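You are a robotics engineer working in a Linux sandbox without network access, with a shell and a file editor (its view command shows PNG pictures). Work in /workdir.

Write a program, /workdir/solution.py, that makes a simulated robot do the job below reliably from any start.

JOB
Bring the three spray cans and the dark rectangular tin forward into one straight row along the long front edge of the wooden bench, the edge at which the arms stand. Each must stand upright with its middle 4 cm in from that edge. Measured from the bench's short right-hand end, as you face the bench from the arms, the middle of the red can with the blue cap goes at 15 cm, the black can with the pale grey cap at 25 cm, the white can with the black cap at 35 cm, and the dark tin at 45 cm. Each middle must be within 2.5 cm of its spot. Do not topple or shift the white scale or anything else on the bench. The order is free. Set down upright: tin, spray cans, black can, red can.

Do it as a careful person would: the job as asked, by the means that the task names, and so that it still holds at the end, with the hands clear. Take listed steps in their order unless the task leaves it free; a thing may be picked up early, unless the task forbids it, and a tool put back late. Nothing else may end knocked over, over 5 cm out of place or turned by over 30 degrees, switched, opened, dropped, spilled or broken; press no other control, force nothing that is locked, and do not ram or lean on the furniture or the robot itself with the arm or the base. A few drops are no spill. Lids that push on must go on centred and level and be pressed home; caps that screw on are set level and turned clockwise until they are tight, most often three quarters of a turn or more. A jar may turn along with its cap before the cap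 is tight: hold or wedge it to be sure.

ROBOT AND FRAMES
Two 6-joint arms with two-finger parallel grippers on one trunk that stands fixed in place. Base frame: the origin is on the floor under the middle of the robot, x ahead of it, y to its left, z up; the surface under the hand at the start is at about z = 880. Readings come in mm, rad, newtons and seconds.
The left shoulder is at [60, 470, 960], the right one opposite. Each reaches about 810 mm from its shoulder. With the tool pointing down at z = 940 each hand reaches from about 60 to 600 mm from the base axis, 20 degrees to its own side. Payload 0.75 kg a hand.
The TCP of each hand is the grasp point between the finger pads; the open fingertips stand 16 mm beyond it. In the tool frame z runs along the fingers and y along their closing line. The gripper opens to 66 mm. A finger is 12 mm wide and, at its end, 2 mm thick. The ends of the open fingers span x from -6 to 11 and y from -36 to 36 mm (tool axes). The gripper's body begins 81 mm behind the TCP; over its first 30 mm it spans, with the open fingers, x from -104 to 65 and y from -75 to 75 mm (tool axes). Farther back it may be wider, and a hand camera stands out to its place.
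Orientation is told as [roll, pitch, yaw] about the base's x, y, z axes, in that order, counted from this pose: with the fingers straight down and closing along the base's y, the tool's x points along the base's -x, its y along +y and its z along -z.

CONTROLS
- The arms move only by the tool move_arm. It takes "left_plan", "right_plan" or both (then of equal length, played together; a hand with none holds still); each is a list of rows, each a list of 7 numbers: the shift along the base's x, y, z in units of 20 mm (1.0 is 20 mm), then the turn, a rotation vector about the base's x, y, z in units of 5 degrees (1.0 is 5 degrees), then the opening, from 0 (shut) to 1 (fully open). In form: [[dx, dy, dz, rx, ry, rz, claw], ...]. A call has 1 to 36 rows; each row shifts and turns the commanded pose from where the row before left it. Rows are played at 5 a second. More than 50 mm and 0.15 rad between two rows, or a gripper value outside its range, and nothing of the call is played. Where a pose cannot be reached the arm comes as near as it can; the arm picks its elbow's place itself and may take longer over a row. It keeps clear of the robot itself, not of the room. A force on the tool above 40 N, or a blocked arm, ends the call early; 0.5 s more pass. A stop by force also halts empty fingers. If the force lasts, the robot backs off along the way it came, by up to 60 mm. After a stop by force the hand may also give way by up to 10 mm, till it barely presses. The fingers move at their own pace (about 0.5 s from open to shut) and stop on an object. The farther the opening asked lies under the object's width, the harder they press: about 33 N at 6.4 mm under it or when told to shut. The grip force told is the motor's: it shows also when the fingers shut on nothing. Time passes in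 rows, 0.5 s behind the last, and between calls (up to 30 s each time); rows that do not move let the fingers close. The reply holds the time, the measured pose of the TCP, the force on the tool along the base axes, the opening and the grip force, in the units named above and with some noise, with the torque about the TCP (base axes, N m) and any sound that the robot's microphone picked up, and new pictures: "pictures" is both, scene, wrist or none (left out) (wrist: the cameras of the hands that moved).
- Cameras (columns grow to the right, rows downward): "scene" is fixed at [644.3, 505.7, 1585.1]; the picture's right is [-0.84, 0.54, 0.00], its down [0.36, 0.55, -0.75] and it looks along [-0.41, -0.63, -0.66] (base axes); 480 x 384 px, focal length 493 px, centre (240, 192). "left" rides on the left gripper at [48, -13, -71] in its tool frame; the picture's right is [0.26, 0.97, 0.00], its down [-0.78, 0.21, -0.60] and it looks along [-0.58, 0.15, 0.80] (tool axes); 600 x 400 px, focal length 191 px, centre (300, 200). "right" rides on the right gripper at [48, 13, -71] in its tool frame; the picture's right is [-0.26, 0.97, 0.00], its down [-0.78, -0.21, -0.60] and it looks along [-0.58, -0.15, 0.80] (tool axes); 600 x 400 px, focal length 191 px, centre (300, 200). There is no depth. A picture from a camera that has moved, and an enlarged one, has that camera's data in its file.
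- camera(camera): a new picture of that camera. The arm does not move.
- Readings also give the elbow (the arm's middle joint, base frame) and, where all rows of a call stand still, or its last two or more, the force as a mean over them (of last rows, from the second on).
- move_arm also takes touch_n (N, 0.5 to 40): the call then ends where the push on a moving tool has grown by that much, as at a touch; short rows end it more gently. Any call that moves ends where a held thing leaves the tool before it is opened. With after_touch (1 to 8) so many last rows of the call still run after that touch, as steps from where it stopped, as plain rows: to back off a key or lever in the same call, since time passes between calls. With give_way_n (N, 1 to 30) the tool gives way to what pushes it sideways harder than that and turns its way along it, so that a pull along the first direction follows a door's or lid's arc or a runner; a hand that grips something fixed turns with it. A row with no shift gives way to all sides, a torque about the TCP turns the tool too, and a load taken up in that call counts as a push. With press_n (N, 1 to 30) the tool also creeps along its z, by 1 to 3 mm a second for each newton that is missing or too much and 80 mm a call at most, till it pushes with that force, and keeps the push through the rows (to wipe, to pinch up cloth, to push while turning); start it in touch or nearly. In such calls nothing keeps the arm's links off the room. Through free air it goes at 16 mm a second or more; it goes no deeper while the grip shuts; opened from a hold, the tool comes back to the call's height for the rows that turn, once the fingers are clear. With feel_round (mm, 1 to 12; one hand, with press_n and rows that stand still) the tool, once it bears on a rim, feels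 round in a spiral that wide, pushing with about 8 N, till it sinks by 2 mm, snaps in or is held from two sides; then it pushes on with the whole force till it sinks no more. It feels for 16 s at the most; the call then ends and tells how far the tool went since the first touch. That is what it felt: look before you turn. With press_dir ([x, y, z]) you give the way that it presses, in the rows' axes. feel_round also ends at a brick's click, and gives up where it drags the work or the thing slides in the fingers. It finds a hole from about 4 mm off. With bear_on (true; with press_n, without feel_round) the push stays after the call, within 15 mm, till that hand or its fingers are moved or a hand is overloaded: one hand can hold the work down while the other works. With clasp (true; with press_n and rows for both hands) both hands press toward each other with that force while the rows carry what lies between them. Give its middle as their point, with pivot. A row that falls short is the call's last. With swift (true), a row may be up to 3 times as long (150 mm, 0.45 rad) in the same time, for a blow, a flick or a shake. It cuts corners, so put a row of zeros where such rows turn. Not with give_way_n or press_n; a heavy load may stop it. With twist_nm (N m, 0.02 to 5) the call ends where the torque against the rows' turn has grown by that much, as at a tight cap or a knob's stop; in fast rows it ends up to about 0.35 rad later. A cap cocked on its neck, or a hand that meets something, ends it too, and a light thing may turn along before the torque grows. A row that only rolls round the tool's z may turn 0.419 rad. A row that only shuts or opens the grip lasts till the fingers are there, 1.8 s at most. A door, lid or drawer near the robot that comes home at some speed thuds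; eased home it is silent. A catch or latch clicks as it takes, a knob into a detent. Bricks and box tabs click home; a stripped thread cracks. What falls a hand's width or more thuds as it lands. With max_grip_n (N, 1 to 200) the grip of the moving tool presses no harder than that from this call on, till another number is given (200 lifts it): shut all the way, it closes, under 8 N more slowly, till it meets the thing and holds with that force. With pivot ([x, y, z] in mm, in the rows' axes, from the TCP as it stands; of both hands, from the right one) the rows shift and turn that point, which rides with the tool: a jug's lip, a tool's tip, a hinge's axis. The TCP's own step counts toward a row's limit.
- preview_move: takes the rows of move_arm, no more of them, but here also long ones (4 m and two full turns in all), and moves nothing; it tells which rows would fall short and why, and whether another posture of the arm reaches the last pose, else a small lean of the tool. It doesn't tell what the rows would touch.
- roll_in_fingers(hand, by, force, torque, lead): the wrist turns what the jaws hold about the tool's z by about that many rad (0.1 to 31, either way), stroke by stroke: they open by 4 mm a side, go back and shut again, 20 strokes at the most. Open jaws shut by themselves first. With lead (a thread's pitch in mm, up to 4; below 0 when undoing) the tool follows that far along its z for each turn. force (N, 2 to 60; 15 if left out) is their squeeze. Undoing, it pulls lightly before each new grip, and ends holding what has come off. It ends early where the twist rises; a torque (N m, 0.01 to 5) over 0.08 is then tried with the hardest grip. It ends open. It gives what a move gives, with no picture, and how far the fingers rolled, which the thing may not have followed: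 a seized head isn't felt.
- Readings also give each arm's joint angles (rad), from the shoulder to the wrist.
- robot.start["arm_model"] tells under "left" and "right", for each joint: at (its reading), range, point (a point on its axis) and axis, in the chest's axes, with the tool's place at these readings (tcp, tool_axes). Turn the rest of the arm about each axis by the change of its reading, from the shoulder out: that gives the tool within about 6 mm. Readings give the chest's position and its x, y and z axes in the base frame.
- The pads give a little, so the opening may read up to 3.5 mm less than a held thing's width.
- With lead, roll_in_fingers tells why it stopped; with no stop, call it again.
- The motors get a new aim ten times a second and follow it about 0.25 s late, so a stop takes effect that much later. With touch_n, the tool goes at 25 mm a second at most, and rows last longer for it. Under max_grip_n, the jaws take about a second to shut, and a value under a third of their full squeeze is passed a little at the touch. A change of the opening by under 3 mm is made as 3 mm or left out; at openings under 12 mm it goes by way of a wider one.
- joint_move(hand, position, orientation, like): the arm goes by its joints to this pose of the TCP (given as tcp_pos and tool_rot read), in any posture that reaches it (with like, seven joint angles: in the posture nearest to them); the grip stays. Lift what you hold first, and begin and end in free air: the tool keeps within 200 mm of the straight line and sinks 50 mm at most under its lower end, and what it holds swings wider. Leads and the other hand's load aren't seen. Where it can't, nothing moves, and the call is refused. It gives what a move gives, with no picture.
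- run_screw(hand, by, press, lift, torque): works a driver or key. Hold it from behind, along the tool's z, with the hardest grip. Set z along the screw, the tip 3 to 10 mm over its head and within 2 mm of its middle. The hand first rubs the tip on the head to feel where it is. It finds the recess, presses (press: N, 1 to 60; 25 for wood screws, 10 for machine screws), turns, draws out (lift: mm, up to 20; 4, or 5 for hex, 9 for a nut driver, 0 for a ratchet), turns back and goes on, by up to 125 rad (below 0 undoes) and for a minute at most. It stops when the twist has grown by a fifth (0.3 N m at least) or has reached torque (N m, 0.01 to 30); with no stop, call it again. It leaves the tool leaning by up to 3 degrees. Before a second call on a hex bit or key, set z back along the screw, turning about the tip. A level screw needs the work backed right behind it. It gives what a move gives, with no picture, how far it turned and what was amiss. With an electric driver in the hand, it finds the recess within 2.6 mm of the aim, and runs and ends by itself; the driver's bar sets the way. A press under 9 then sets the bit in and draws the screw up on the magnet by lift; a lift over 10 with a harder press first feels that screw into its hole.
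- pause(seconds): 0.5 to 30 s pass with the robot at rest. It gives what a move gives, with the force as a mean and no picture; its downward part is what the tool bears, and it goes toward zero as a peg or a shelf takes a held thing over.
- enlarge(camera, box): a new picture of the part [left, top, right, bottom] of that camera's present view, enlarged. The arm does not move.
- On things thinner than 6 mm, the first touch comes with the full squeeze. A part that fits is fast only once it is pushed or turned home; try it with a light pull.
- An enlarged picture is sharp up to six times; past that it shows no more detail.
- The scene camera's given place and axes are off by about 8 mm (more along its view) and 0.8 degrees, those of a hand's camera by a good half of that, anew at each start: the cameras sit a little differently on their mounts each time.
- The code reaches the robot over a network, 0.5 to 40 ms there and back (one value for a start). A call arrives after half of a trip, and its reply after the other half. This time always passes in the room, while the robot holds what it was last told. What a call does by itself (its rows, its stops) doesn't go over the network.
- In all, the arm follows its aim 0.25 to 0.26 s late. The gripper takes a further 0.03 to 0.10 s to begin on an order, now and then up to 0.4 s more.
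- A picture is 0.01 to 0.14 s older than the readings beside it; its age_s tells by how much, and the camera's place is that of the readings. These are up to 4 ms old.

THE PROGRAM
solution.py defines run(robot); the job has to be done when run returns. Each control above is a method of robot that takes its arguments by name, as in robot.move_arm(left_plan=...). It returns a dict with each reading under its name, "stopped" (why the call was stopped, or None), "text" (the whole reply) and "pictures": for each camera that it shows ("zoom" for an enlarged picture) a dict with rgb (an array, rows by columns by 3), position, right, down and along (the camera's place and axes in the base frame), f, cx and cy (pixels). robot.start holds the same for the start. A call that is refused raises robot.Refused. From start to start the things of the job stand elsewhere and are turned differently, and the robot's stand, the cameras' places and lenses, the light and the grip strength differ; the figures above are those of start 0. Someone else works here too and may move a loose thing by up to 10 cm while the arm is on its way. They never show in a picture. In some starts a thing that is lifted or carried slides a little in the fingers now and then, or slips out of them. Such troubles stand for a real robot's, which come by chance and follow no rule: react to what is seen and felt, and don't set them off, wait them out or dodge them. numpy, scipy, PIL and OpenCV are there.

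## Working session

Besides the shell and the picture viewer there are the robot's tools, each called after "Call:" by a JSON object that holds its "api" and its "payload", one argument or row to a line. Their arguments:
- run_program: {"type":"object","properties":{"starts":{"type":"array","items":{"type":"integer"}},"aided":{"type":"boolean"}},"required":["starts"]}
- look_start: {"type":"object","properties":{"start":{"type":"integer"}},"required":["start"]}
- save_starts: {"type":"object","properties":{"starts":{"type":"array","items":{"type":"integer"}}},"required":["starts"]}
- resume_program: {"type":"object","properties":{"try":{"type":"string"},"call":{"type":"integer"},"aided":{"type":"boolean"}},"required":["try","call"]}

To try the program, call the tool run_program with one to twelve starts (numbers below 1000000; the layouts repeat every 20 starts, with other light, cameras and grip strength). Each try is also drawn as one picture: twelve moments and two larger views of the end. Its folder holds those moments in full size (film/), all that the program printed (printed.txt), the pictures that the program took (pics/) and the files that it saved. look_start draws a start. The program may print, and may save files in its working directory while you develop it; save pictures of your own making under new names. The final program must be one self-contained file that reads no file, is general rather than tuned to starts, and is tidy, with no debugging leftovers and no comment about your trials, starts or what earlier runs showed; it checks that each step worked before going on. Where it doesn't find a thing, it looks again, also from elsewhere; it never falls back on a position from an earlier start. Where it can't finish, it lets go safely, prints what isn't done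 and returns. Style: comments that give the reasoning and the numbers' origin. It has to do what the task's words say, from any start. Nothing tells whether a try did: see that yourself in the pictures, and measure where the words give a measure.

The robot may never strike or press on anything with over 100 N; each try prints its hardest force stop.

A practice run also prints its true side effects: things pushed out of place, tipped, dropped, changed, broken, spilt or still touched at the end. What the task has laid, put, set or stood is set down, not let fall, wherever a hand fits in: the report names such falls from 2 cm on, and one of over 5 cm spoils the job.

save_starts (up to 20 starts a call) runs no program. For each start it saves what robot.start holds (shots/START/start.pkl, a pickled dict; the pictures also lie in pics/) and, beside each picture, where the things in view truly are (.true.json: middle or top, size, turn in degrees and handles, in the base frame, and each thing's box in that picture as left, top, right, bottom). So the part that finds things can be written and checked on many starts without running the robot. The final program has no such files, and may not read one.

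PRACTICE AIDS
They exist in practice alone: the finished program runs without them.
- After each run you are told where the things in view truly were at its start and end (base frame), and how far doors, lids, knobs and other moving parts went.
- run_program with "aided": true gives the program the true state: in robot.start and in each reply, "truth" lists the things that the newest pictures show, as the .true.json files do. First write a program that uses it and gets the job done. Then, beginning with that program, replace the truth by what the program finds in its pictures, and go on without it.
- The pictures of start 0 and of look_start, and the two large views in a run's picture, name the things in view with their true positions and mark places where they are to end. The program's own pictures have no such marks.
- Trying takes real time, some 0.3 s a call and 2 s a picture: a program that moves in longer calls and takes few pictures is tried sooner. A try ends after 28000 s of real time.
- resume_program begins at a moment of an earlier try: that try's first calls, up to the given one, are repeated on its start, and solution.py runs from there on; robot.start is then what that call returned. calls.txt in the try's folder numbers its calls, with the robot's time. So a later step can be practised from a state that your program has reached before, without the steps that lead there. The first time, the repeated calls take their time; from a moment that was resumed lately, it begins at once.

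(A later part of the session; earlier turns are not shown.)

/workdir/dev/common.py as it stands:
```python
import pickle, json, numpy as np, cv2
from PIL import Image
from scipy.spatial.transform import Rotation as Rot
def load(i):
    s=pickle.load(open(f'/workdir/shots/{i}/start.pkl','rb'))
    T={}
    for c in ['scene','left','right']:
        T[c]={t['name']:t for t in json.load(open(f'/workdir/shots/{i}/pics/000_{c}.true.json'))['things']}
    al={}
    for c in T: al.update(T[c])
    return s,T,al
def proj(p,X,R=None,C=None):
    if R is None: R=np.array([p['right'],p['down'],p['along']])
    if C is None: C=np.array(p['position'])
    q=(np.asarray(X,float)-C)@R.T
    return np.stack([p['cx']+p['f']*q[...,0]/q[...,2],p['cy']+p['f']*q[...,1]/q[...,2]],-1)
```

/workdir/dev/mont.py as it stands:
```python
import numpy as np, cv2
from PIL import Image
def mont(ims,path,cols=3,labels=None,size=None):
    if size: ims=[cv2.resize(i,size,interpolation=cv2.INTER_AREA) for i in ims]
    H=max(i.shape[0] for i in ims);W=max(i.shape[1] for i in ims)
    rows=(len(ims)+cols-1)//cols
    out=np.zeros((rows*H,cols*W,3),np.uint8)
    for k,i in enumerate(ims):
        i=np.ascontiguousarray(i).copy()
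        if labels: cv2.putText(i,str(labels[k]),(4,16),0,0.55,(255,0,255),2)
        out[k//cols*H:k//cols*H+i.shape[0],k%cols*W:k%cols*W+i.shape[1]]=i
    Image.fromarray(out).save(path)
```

View /workdir/pics/a.png

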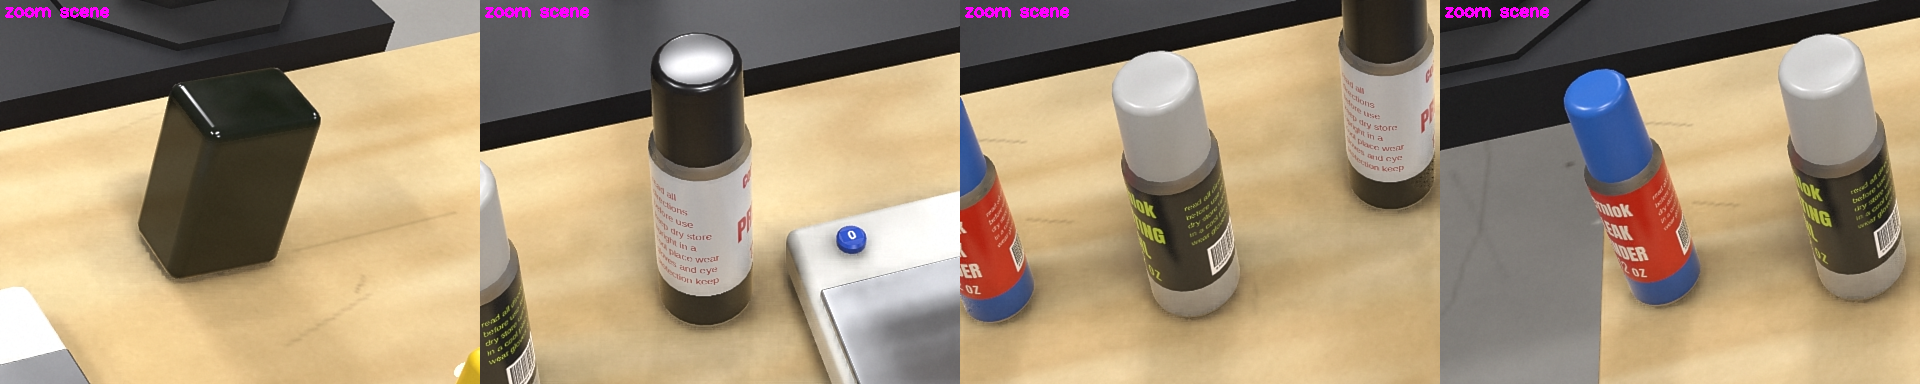

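View /workdir/pics/b.png

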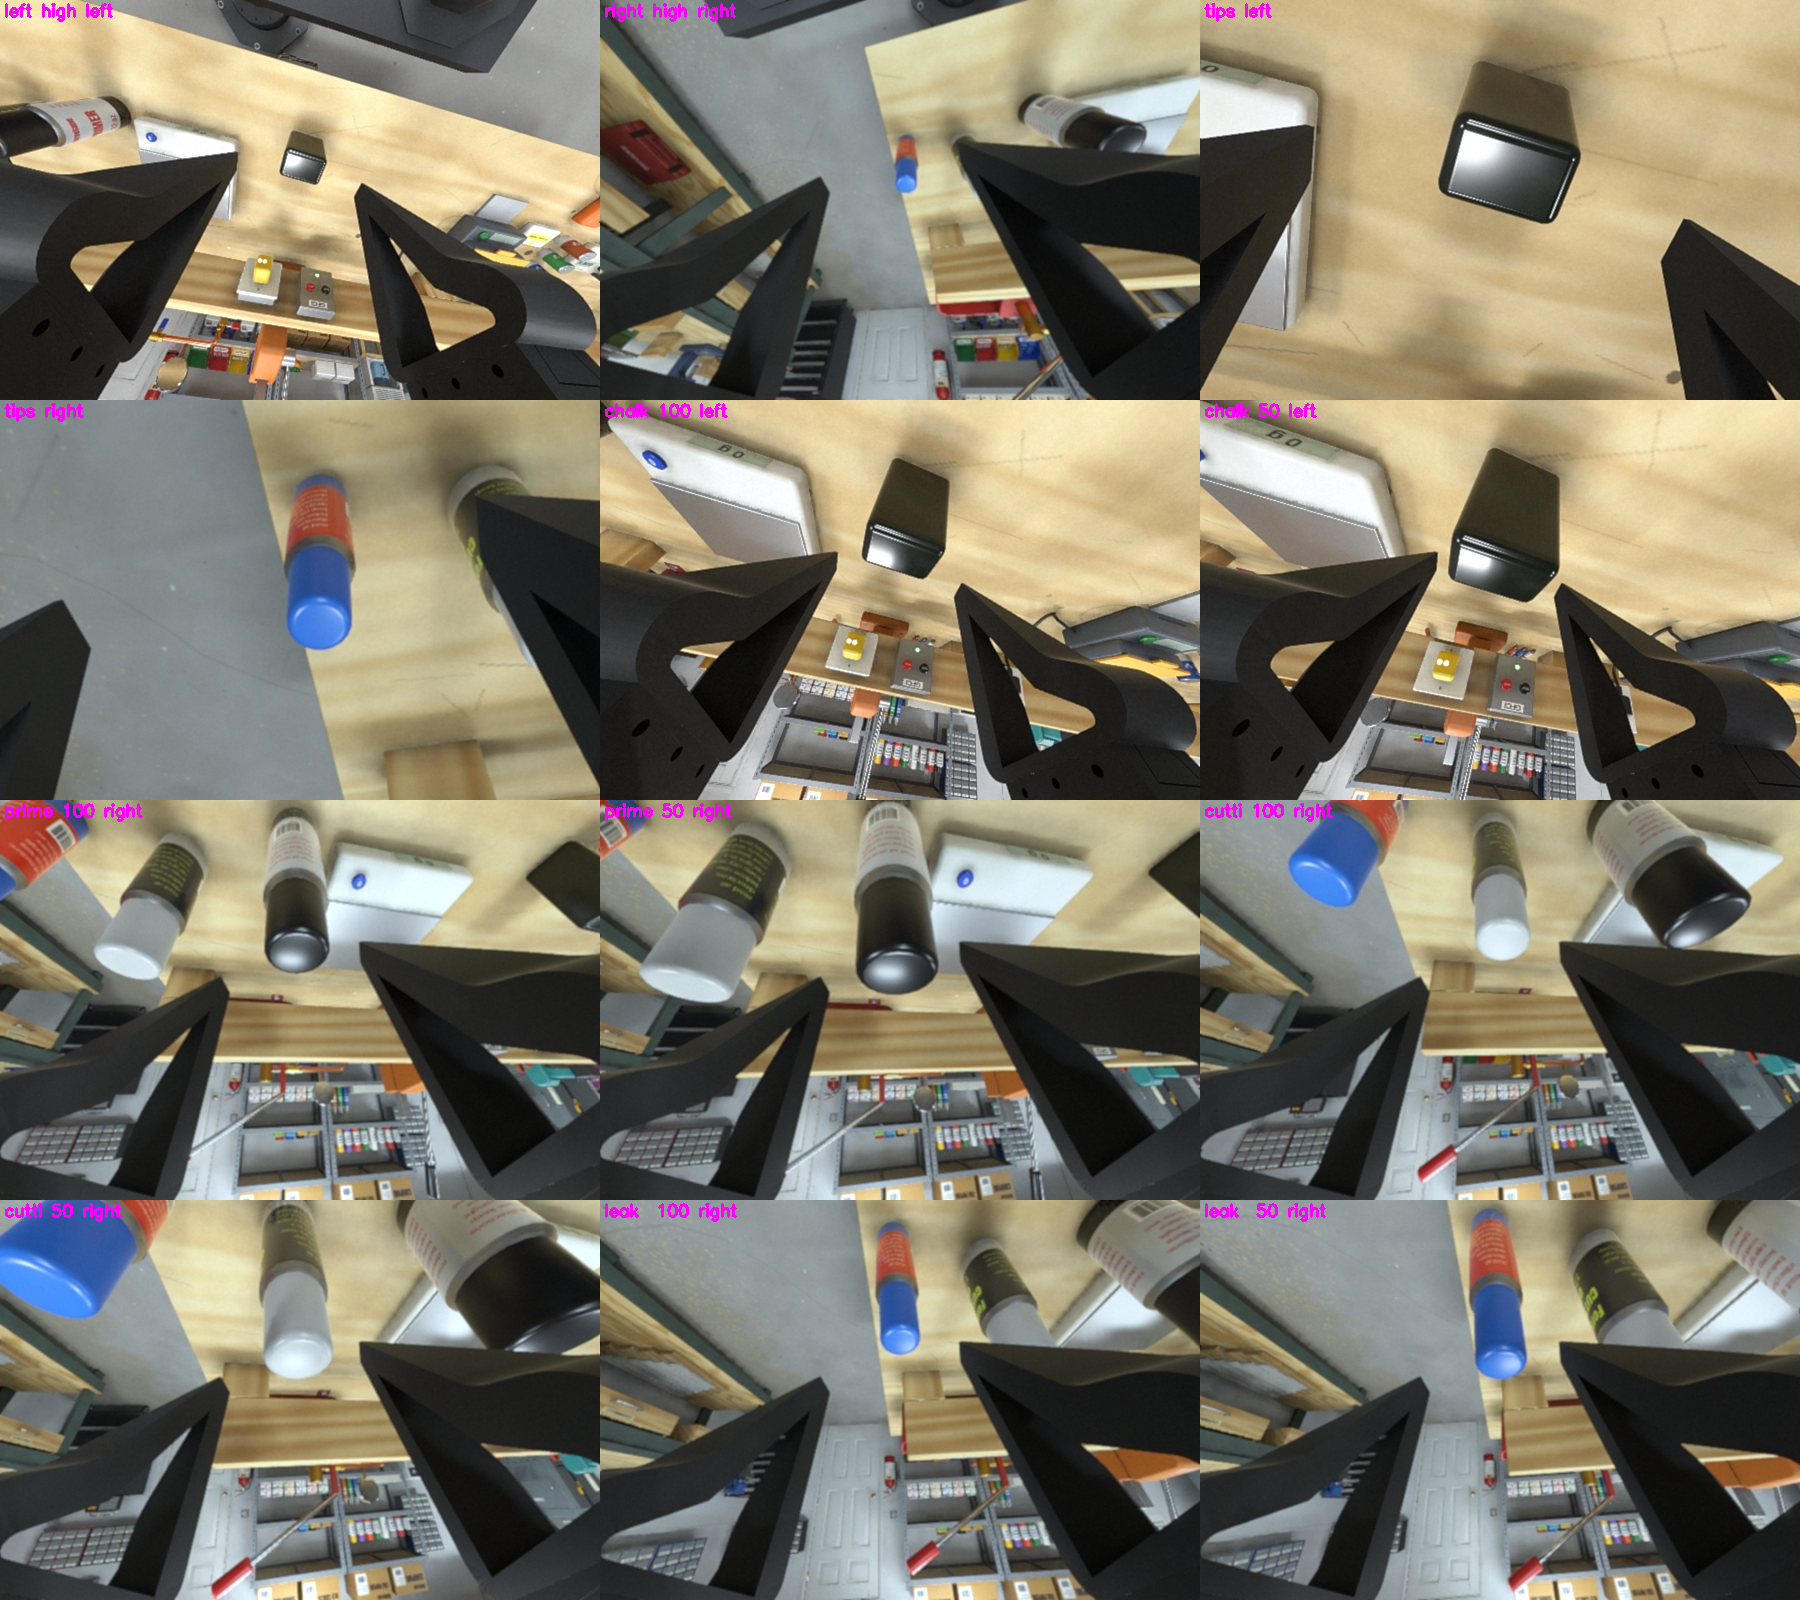

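```bash
cd /workdir/dev; cat > shape.py <<'EOF'
from common import *
from scipy.optimize import minimize
from mont import mont
import scipy.ndimage as ndi
A=np.linspace(0,2*np.pi,90,endpoint=False)
def rings(prof): return np.array([[r*np.cos(a),r*np.sin(a),z] for r,z in prof for a in A])
def can(R,H,q):
    z1,z2,z3,z4,rc,rr,rs=q
    cap=[(rc,z4)]+[(rc-rr+rr*np.cos(t),H-rr+rr*np.sin(t)) for t in np.linspace(0,np.pi/2,5)]
    return [rings([(R,0),(R,z1)]),rings([(R,z1),(R,z2)]),rings([(R,z2),(R,z3),(rs,z4)]),rings(cap)]
def box(a,b,H,q):
    r,rt=q
    P=[]
    for z,ins in [(rt-rt*np.sin(t),rt-rt*np.cos(t)) for t in np.linspace(0,np.pi/2,4)]+[(H-rt+rt*np.sin(t),rt-rt*np.cos(t)) for t in np.linspace(0,np.pi/2,4)]:
        for t in A+0.01: P.append([np.sign(np.cos(t))*(a/2-r)+max(r-ins,0)*np.cos(t),np.sign(np.sin(t))*(b/2-r)+max(r-ins,0)*np.sin(t),z])
    return [np.array(P)]
def contours(p,parts,pos,Rb):
    H=[cv2.convexHull(proj(p,P@Rb.T+pos).astype(np.float32))[:,0] for P in parts]
    out=[]
    for k,h in enumerate(H):
        h=np.vstack([h,h[:1]]); s=np.r_[0,np.cumsum(np.linalg.norm(np.diff(h,axis=0),axis=1))]
        t=np.linspace(0,s[-1],200,endpoint=False); u=np.c_[np.interp(t,s,h[:,0]),np.interp(t,s,h[:,1])]
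        d=np.roll(u,-1,0)-np.roll(u,1,0); n=np.c_[d[:,1],-d[:,0]]; n/=np.linalg.norm(n,axis=1)[:,None]
        ok=np.array([all(cv2.pointPolygonTest(g,tuple(map(float,x)),True)<-0.3 for g in H[k+1:]) for x in u])
        out.append((u[ok],n[ok]))
    return out
def grad(p,s):
    I=p['rgb'].astype(np.float32)
    return [ndi.gaussian_filter(I,(s,s,0),order=o) for o in ((0,1,0),(1,0,0))]
def score(G,C):
    u=np.vstack([c[0] for c in C]);n=np.vstack([c[1] for c in C])
    g=[cv2.remap(x,u[None,:,0].astype(np.float32),u[None,:,1].astype(np.float32),cv2.INTER_CUBIC)[0] for x in G]
    return np.sqrt(np.linalg.norm(g[0]*n[:,:1]+g[1]*n[:,1:],axis=1)+.5).mean()
if __name__=='__main__':
    L=pickle.load(open('../runs/004_start19/log.pkl','rb'))
    s,T,al=load(19)
    ims=[]
    for k,n in enumerate(('chalk line tin','primer spray can','cutting oil can','leak finder can')):
        p=L[k][2]['pictures']['zoom']; t=al[n]; a,b,H=t['size']
        if k: q0=np.array([.13*H,.67*H,.71*H,.73*H,.85*a/2,5,.9*a/2]); mk=lambda q:can(a/2,H,q)
        else: q0=np.array([7,7.]); mk=lambda q:box(a,b,H,q)
        Rb=Rot.from_euler('z',t['yaw'],degrees=True).as_matrix()
        P0=np.array([*t['centre'][:2],880.]); B=np.array([p['right'],p['down'],p['along']])
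        G=grad(p,3)
        best=max(((score(G,contours(p,mk(q0),P0+B[0]*i+B[1]*j,Rb)),i,j) for i in range(-16,17,2) for j in range(-16,17,2)))
        x=np.r_[best[1],best[2],0,q0]
        for sg in (2.5,1.2):
            G=grad(p,sg)
            f=lambda x:-score(G,contours(p,mk(x[3:]),P0+x[:3]@B,Rb))+1e-4*x[2]**2
            x=minimize(f,x,method='Nelder-Mead',options=dict(initial_simplex=np.vstack([x,x+np.eye(len(x))*sg]),maxfev=500)).x
        print(n,t['size'],x.round(1),(x[3:7]/H).round(3),(x[7:]/a*2).round(3))
        im=cv2.resize(p['rgb'],None,fx=2,fy=2,interpolation=cv2.INTER_CUBIC)
        for u,_ in contours(p,mk(x[3:]),P0+x[:3]@B,Rb):
            for v in u[::3]: cv2.circle(im,tuple((v*2+.5).round().astype(int).tolist()),1,(0,255,0),-1)
        ims.append(im[:,250:710])
    mont(ims,'../pics/a.png',4)
EOF
time python3 shape.py
```

```text
chalk line tin [70.0, 50.0, 115.0] [ -9.1 -11.4  -0.1   7.9   7.5] [0.069 0.065] []
primer spray can [56.0, 56.0, 190.0] [-12.5  -6.8   3.7  26.9 124.5 129.9 132.4  25.2  10.1  26.9] [0.142 0.655 0.684 0.697] [0.901 0.359 0.96 ]
cutting oil can [52.0, 52.0, 180.0] [-13.9  -5.1  -2.1  25.3 125.6 125.6 131.3  22.8   7.7  22.9] [0.141 0.698 0.698 0.729] [0.875 0.295 0.879]
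leak finder can [40.0, 40.0, 170.0] [-17.5  -3.1   0.2  22.8 115.7 115.7 129.2  16.6   6.9  15.5] [0.134 0.68  0.68  0.76 ] [0.832 0.344 0.774]
real	0m21.793s
user	0m21.395s
sys	0m0.183s
```

View /workdir/pics/a.png

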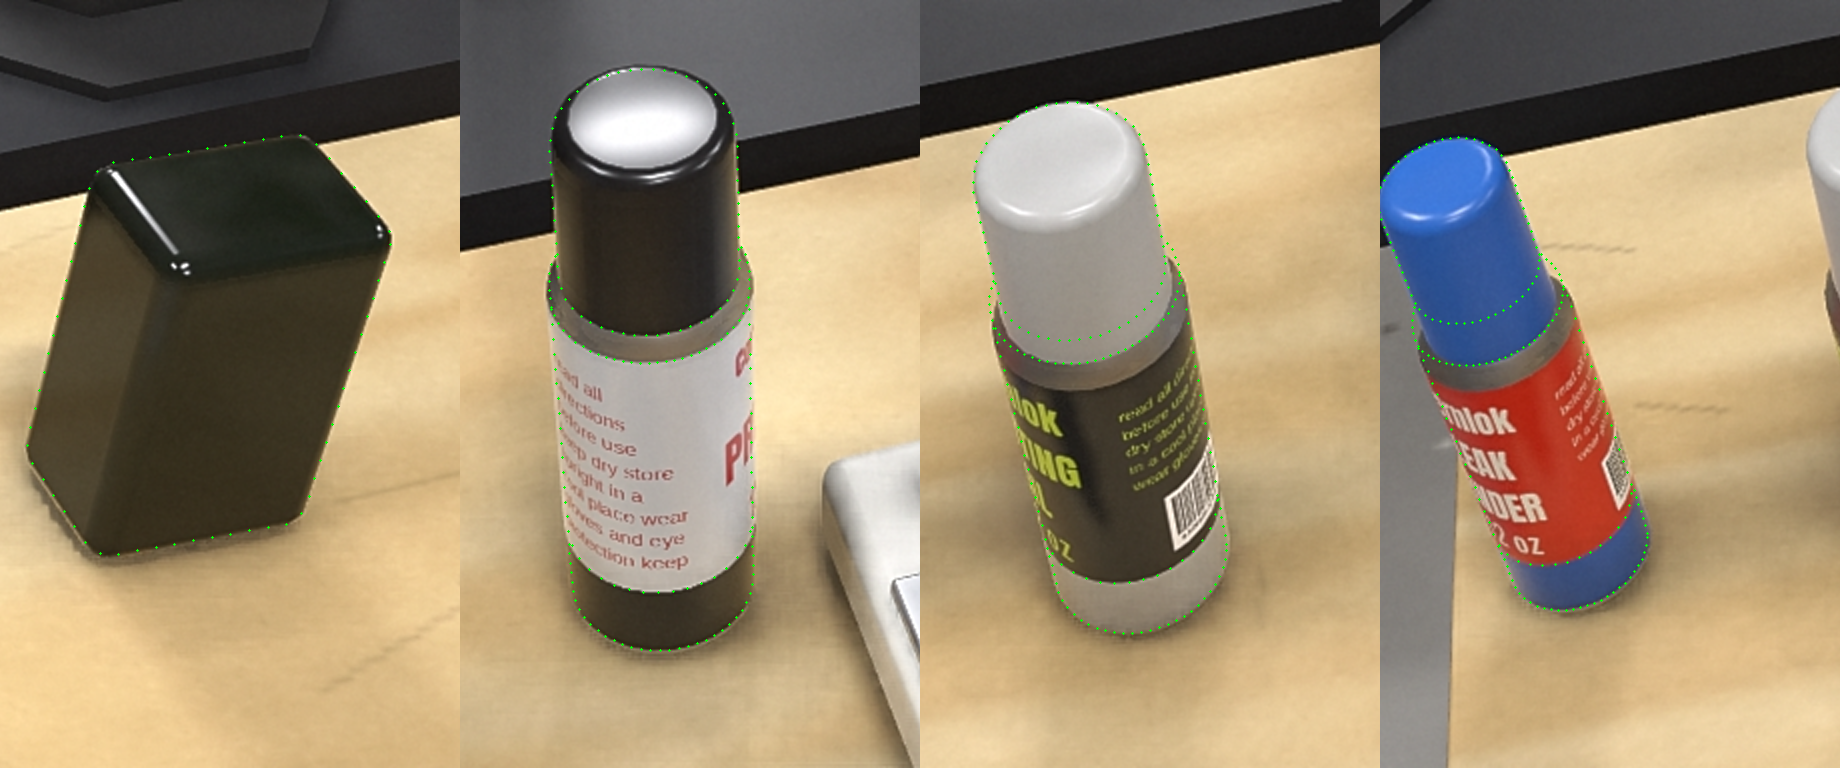

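```bash
cd /workdir/dev; cat > shape2.py <<'EOF'
from shape import *
def can2(R,H,q):
    z1,z2,z3,z4=np.array(q[:4])*H/190; rc,rt=np.array(q[4:6])*R/28; rr=q[6]*R/28
    cap=[(rc,z4)]+[(rt-rr+rr*np.cos(t),H-rr+rr*np.sin(t)) for t in np.linspace(0,np.pi/2,5)]
    return [rings([(R,0),(R,z1)]),rings([(R,z1),(R,z2)]),rings([(R,z2),(R,z3),(rc,z4)]),rings(cap)]
L=pickle.load(open('../runs/004_start19/log.pkl','rb'))
s,T,al=load(19)
ims=[]
for k,n in enumerate(('primer spray can','cutting oil can','leak finder can')):
    p=L[k+1][2]['pictures']['zoom']; t=al[n]; a,b,H=t['size']
    q0=np.array([26.6,124.5,130,133,25.2,24.2,6]); mk=lambda q:can2(a/2,H,q); Rb=np.eye(3)
    P0=np.array([*t['centre'][:2],880.]); B=np.array([p['right'],p['down'],p['along']])
    G=grad(p,2)
    best=max(((score(G,contours(p,mk(q0),P0+B[0]*i+B[1]*j,Rb)),i,j) for i in range(-19,-9,1) for j in range(-10,0,1)))
    x=np.r_[best[1],best[2],0,q0]
    for sg in (1.2,1.0):
        G=grad(p,sg)
        f=lambda x:-score(G,contours(p,mk(x[3:]),P0+x[:3]@B,Rb))+1e-4*x[2]**2
        x=minimize(f,x,method='Nelder-Mead',options=dict(initial_simplex=np.vstack([x,x+np.eye(len(x))*sg*.7]),maxfev=500)).x
    print(n,t['size'],x.round(1),(x[3:7]/190).round(3),(x[7:]/28).round(3))
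    im=cv2.resize(p['rgb'],None,fx=2,fy=2,interpolation=cv2.INTER_CUBIC)
    for u,_ in contours(p,mk(x[3:]),P0+x[:3]@B,Rb):
        for v in u[::3]: cv2.circle(im,tuple((v*2+.5).round().astype(int).tolist()),1,(0,255,0),-1)
    ims.append(im[:,230:690])
mont(ims,'../pics/a.png',3)
# fingers: mean image over the starts
for c in ('right','left'):
    im=np.median([load(i)[0]['pictures'][c]['rgb'] for i in range(20)],0)
    Image.fromarray(im.astype(np.uint8)).save(f'../pics/mean_{c}.png')
L=pickle.load(open('../runs/003_start0/log.pkl','rb'))
im=[r['pictures']['right']['rgb'] for t,h,r in L if t=='pre120'][0]
im=cv2.resize((255*(im/255.)**.55).astype(np.uint8),None,fx=3,fy=3,interpolation=cv2.INTER_CUBIC)[350:]
Image.fromarray(im).save('../pics/b.png')
EOF
python3 shape2.py
```

```text
primer spray can [56.0, 56.0, 190.0] [-12.2  -7.4   0.8  27.  124.3 129.2 132.6  25.6  24.8   8.6] [0.142 0.654 0.68  0.698] [0.915 0.884 0.308]
cutting oil can [52.0, 52.0, 180.0] [-14.1  -2.1   0.9  30.3 123.9 129.4 132.6  25.2  24.1   1.3] [0.159 0.652 0.681 0.698] [0.901 0.861 0.045]
leak finder can [40.0, 40.0, 170.0] [-19.1  -1.5   4.5  25.6 122.7 122.7 142.5  23.6  23.2   6.7] [0.135 0.646 0.646 0.75 ] [0.841 0.828 0.239]
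```

View /workdir/pics/b.png

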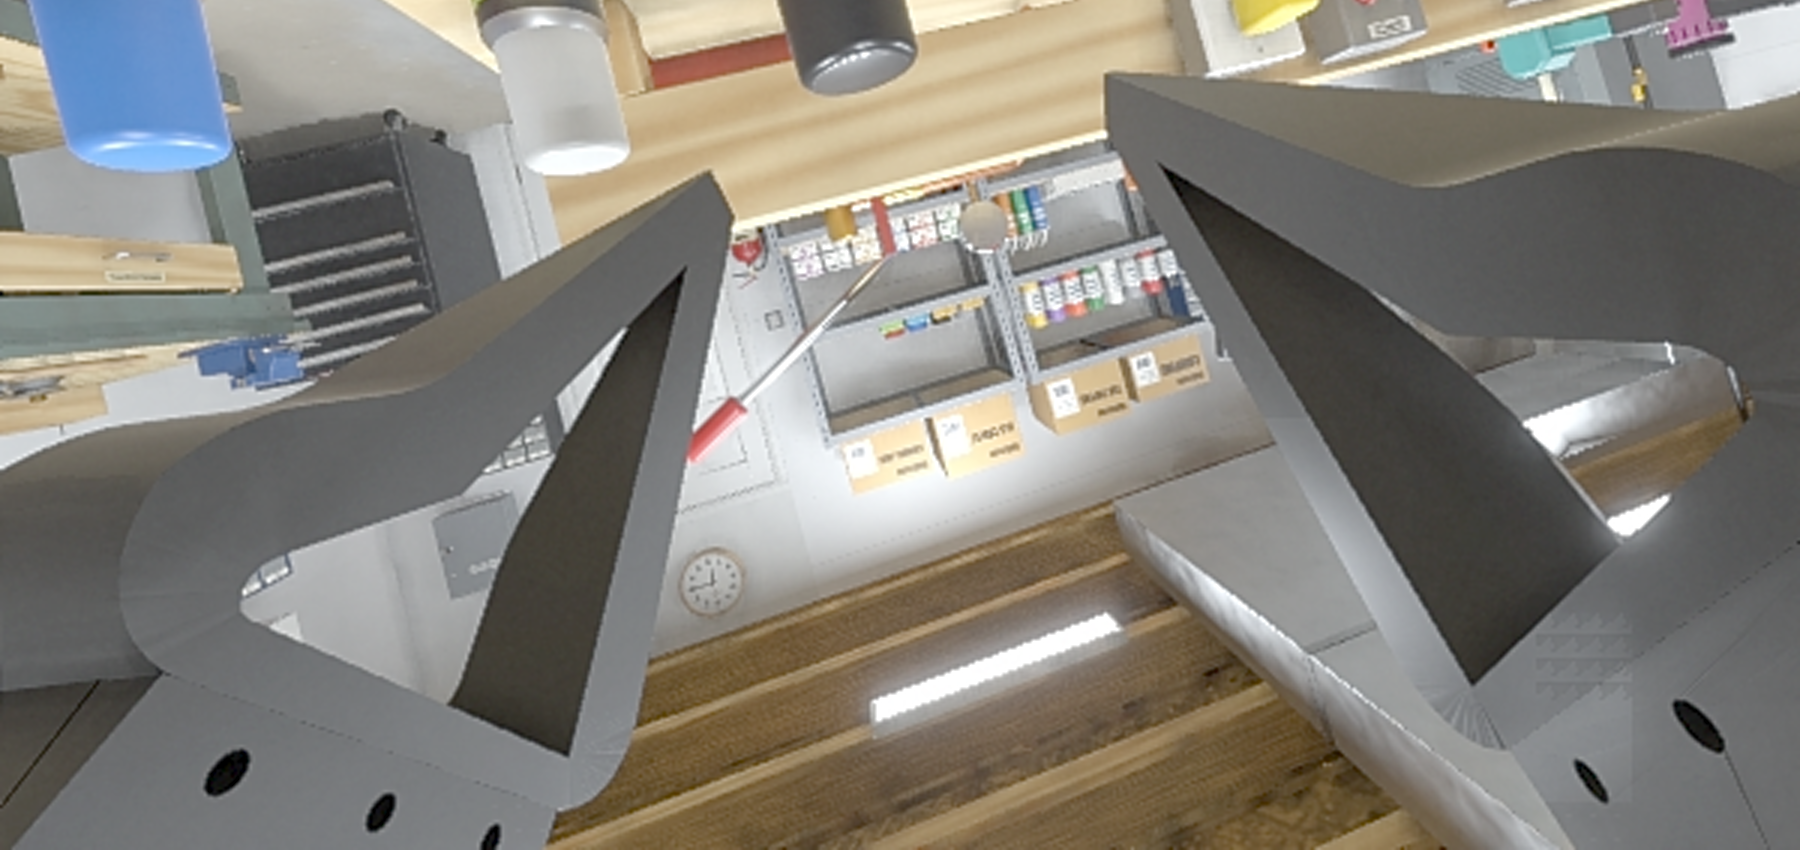

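```bash
cd /workdir/dev; cat > fing.py <<'EOF'
from common import *
from scipy.optimize import least_squares
R0=np.diag([-1.,1.,-1.])
s,_,_=load(0)
M={}
for h in ('left','right'):
    Ms=[];Cs=[]
    for i in range(20):
        s=load(i)[0]; p=s['pictures'][h]; Rt=Rot.from_euler('xyz',s[h+'_tool_rot']).as_matrix()@R0
        Ms.append(np.array([p['right'],p['down'],p['along']])@Rt); Cs.append(Rt.T@(p['position']-np.array(s[h+'_tcp_pos'])))
    print(h,np.mean(Ms,0).round(4),np.std(Ms,0).max().round(4),np.mean(Cs,0).round(2),np.std(Cs,0).round(2)); M[h]=(np.mean(Ms,0),np.mean(Cs,0))
px=lambda u,v:np.array([(u+.5)/3-.5,(v+350+.5)/3-.5])
pairs={'tip outer near':(px(710,172),px(1105,72)),'tip inner far':(px(735,217),px(1107,140)),'hole apex':(px(686,266),px(1158,162)),'hole corner':(px(570,756),px(1474,686)),'notch':(px(400,392),px(1425,186)),'screw1':(px(493,838),px(1590,780)),'screw2':(px(381,812),px(1700,726))}
p=dict(f=190.7,cx=299.5,cy=199.5); R,C=M['right']
def res(x):
    X=x[3:].reshape(-1,3); out=[x[:3]/50]
    for P,(a,b) in zip(X,pairs.values()):
        out+=[proj(p,P*[1,-1,1],R,C+x[:3])-a,proj(p,P,R,C+x[:3])-b]
    out+=[X[0]-[6,35,16],X[1]-[-6,33,16]]
    return np.concatenate(out)
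r=least_squares(res,np.r_[0,0,0,np.tile([0,35,0.],len(pairs))])
print(r.x[:3].round(1),r.fun.round(1)); 
for n,P in zip(pairs,r.x[3:].reshape(-1,3)): print(n,P.round(1))
C=C+r.x[:3]
def on(u,ax,val):
    d=R.T@np.r_[(u-[p['cx'],p['cy']])/p['f'],1]; return (C+d*(val-C[ax])/d[ax]).round(1)
print('inner far',on(px(640,710),1,-33),on(px(1440,690),1,33),on(px(690,460),1,-33),on(px(1270,410),1,33))
# outer near edge as the meeting of two planes
def plane(a,b,m):
    d=[R.T@np.r_[(u-[p['cx'],p['cy']])/p['f'],1]*m for u in (a,b)]; n=np.cross(*d); return n,n@(C*m)
(n1,c1),(n2,c2)=plane(px(710,172),px(320,380),[1,-1,1]),plane(px(1105,72),px(1670,112),[1,1,1])
for z in (16,0,-15,-30): print(z,np.linalg.solve([n1,n2,[0,0,1]],[c1,c2,z]).round(1))
EOF
python3 fing.py
```

```text
left [[ 2.564e-01  9.666e-01  3.000e-04]
 [-7.755e-01  2.059e-01 -5.968e-01]
 [-5.769e-01  1.528e-01  8.024e-01]] 0.0012 [ 48.1  -12.71 -70.88] [0.35 0.22 0.48]
right [[-0.2558  0.9667  0.    ]
 [-0.7756 -0.2053 -0.5969]
 [-0.577  -0.1527  0.8024]] 0.0012 [ 47.99  12.88 -71.21] [0.6  0.48 0.11]
[-3.5 -2.  -2.1] [-0.1 -0.  -0.  -0.4 -0.4  0.1  0.3  0.7  1.4 -0.4 -1.2  0.   0.  -0.
 -0.   0.   0.3 -0.  -0.3 -0.  -0.   0.   0.   0.   0.6 -0.  -0.4  0.
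  0.3 -0.  -0.2 -0.5 -0.7  0.1  0.5  0.8 -0.1]
tip outer near [ 5.5 34.3 16.1]
tip inner far [-5.5 33.8 15.9]
hole apex [-0.8 35.8 -2.8]
hole corner [-20.9  41.2 -57.4]
notch [ 19.5  36.9 -43.5]
screw1 [-15.1  41.5 -64.1]
screw2 [ -3.   41.8 -64.2]
inner far [-18.5 -33.  -54.7] [ -7.5  33.  -60.8] [-13.5 -33.  -29.4] [ -6.6  33.  -39.6]
16 [ 4.2 38.7 16. ]
0 [ 8.3 43.   0. ]
-15 [ 12.1  47.  -15. ]
-30 [ 15.8  51.  -30. ]
```

```bash
cd /workdir/dev; cat >> fing.py <<'EOF'
print('----')
def onplane(u,n,c):
    d=R.T@np.r_[(u-[p['cx'],p['cy']])/p['f'],1]; n=np.array(n); return (C+d*(c-n@C)/(n@d)).round(1)
for u in [(710,172),(320,380),(100,430),(0,470)]: print('neg outer',onplane(px(*u),[1,0,0.0],6.))
for u in [(1105,72),(1670,112),(1800,95)]: print('pos outer',onplane(px(*u),[1,0,0.177],6.+16*.177))
for u in [(1425,186),(1620,148),(1790,180)]: print('pos side',onplane(px(*u),[1,0,0.177],6.+16*.177))
for u in [(400,392),(200,450),(120,600),(160,672),(560,808),(630,760)]: print('neg side',onplane(px(*u),[1,0,0.],6.))
EOF
python3 fing.py | sed -n '/----/,$p'
cat > col.py <<'EOF'
# colours of the parts in the scene pictures (aligned by the scale's button)
from common import *
import collections
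D=collections.defaultdict(list)
for i in range(20):
    s,T,al=load(i)
    for c in ('scene',):
        p=s['pictures'][c]; t=T[c].get('scale tare button'); b=t['box']
        off=np.array([(b[0]+b[2])/2,(b[1]+b[3])/2])-proj(p,t['centre'])
        I=p['rgb'].astype(float)
        def col(X):
            u=(proj(p,X)+off).round().astype(int); u=u[(u[:,0]>=0)&(u[:,0]<480)&(u[:,1]>=0)&(u[:,1]<384)]
            return np.median(I[u[:,1],u[:,0]],0)
        sc=np.array(al['parts scale']['centre']); co=sc[:2]-[250,430]
        g=np.array([[co[0]+x,co[1]+y,880] for x in range(20,120,10) for y in range(20,600,10)])
        row={'wood':col(g),'scale':col(np.array([[sc[0]-80,sc[1]+y,916] for y in range(-20,80,5)]))}
        for n,k in (('primer spray can','W'),('cutting oil can','K'),('leak finder can','R'),('chalk line tin','T')):
            t=al[n]; P=np.array([*t['centre'][:2],880.]); d=p['position']-P; a0=np.arctan2(d[1],d[0]); r=t['size'][1]/2; H=t['size'][2]
            for nm,(z0,z1,rr) in {'cap':(.75,.93,.88),'lab':(.2,.6,1)}.items():
                if k=='T' and nm=='cap': continue
                row[k+nm]=col(np.array([P+[r*rr*np.cos(a0+a),r*rr*np.sin(a0+a),z*H] for a in np.linspace(-.9,.9,9) for z in np.linspace(z0,z1,8)]))
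        print(i,' '.join(f"{k} {v[0]:.0f},{v[1]:.0f},{v[2]:.0f}" for k,v in row.items()))
EOF
python3 col.py
```

```text
----
neg outer [  6.  -33.4  14.4]
neg outer [  6.  -80.8 -21.5]
neg outer [   6.  -119.2  -22.4]
neg outer [   6.  -131.4  -26.9]
pos outer [ 6.2 34.  15. ]
pos outer [ 15.1  58.7 -35.6]
pos outer [ 15.4  64.7 -36.9]
pos side [ 15.7  40.9 -38.9]
pos side [ 15.8  52.4 -39.1]
pos side [ 17.   53.9 -46. ]
neg side [  6.  -62.9 -27.4]
neg side [  6.  -90.1 -30.8]
neg side [  6.  -76.4 -49.5]
neg side [  6.  -62.1 -56.4]
neg side [  6.  -19.3 -66.2]
neg side [  6.  -15.6 -64.3]
0 wood 213,197,152 scale 241,254,254 Wcap 39,38,33 Wlab 160,157,156 Kcap 151,155,149 Klab 70,68,50 Rcap 45,86,156 Rlab 169,72,56 Tlab 88,80,54
1 wood 252,227,172 scale 255,255,255 Wcap 60,54,45 Wlab 204,193,185 Kcap 184,176,164 Klab 84,76,51 Rcap 61,98,165 Rlab 186,90,72 Tlab 76,65,41
2 wood 245,218,165 scale 255,255,255 Wcap 47,42,35 Wlab 202,192,182 Kcap 178,172,162 Klab 70,64,49 Rcap 51,92,163 Rlab 178,76,54 Tlab 65,57,36
3 wood 233,199,146 scale 255,249,240 Wcap 44,38,30 Wlab 196,179,166 Kcap 162,150,138 Klab 67,59,42 Rcap 43,72,121 Rlab 138,56,40 Tlab 71,59,37
4 wood 236,208,160 scale 250,246,254 Wcap 40,34,29 Wlab 182,173,169 Kcap 162,155,150 Klab 60,52,42 Rcap 41,74,136 Rlab 76,55,50 Tlab 57,46,31
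5 wood 205,196,157 scale 220,238,249 Wcap 39,40,36 Wlab 156,160,158 Kcap 142,150,151 Klab 57,58,44 Rcap 46,85,156 Rlab 164,109,90 Tlab 66,62,44
6 wood 236,216,167 scale 246,248,248 Wcap 52,46,38 Wlab 194,188,178 Kcap 174,168,157 Klab 75,69,48 Rcap 56,90,151 Rlab 170,73,49 Tlab 56,50,32
7 wood 237,212,159 scale 254,254,254 Wcap 46,43,36 Wlab 186,177,172 Kcap 152,148,137 Klab 50,47,43 Rcap 49,75,121 Rlab 174,69,47 Tlab 70,62,42
8 wood 148,137,108 scale 168,180,185 Wcap 20,18,16 Wlab 115,116,114 Kcap 101,105,102 Klab 38,36,29 Rcap 21,45,88 Rlab 94,30,21 Tlab 38,36,23
9 wood 241,206,151 scale 254,251,246 Wcap 43,38,31 Wlab 178,160,150 Kcap 156,143,129 Klab 74,64,44 Rcap 52,82,137 Rlab 179,68,48 Tlab 73,61,41
10 wood 232,205,153 scale 248,247,241 Wcap 52,46,37 Wlab 184,170,158 Kcap 158,152,141 Klab 68,62,42 Rcap 51,85,146 Rlab 183,98,80 Tlab 118,100,68
11 wood 235,213,162 scale 254,254,254 Wcap 40,37,32 Wlab 180,180,172 Kcap 149,148,140 Klab 58,53,42 Rcap 40,74,130 Rlab 136,58,42 Tlab 68,61,44
12 wood 222,195,147 scale 247,246,242 Wcap 49,44,34 Wlab 172,164,155 Kcap 161,156,143 Klab 95,86,55 Rcap 52,84,141 Rlab 172,66,44 Tlab 52,45,29
13 wood 235,215,164 scale 254,255,255 Wcap 43,38,32 Wlab 182,174,168 Kcap 162,157,149 Klab 90,84,68 Rcap 47,83,151 Rlab 45,41,36 Tlab 49,44,29
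14 wood 225,214,165 scale 249,255,255 Wcap 54,52,43 Wlab 181,184,181 Kcap 163,168,160 Klab 79,77,57 Rcap 54,96,168 Rlab 211,160,142 Tlab 62,58,39
15 wood 228,207,158 scale 255,255,255 Wcap 52,47,41 Wlab 186,177,169 Kcap 163,159,152 Klab 74,68,47 Rcap 52,85,142 Rlab 178,157,152 Tlab 88,77,53
16 wood 213,190,143 scale 232,233,230 Wcap 48,43,36 Wlab 166,158,150 Kcap 150,145,135 Klab 80,76,52 Rcap 49,80,136 Rlab 169,142,132 Tlab 71,61,40
17 wood 210,187,139 scale 236,238,234 Wcap 37,33,29 Wlab 172,168,158 Kcap 150,144,134 Klab 56,50,36 Rcap 45,82,143 Rlab 154,128,115 Tlab 51,45,27
18 wood 224,203,152 scale 244,251,247 Wcap 48,44,36 Wlab 189,182,171 Kcap 164,162,150 Klab 64,58,42 Rcap 48,86,152 Rlab 168,67,46 Tlab 71,63,41
19 wood 246,217,166 scale 255,255,255 Wcap 48,42,34 Wlab 201,190,180 Kcap 174,166,158 Klab 82,71,50 Rcap 60,95,163 Rlab 200,71,53 Tlab 56,49,31
```

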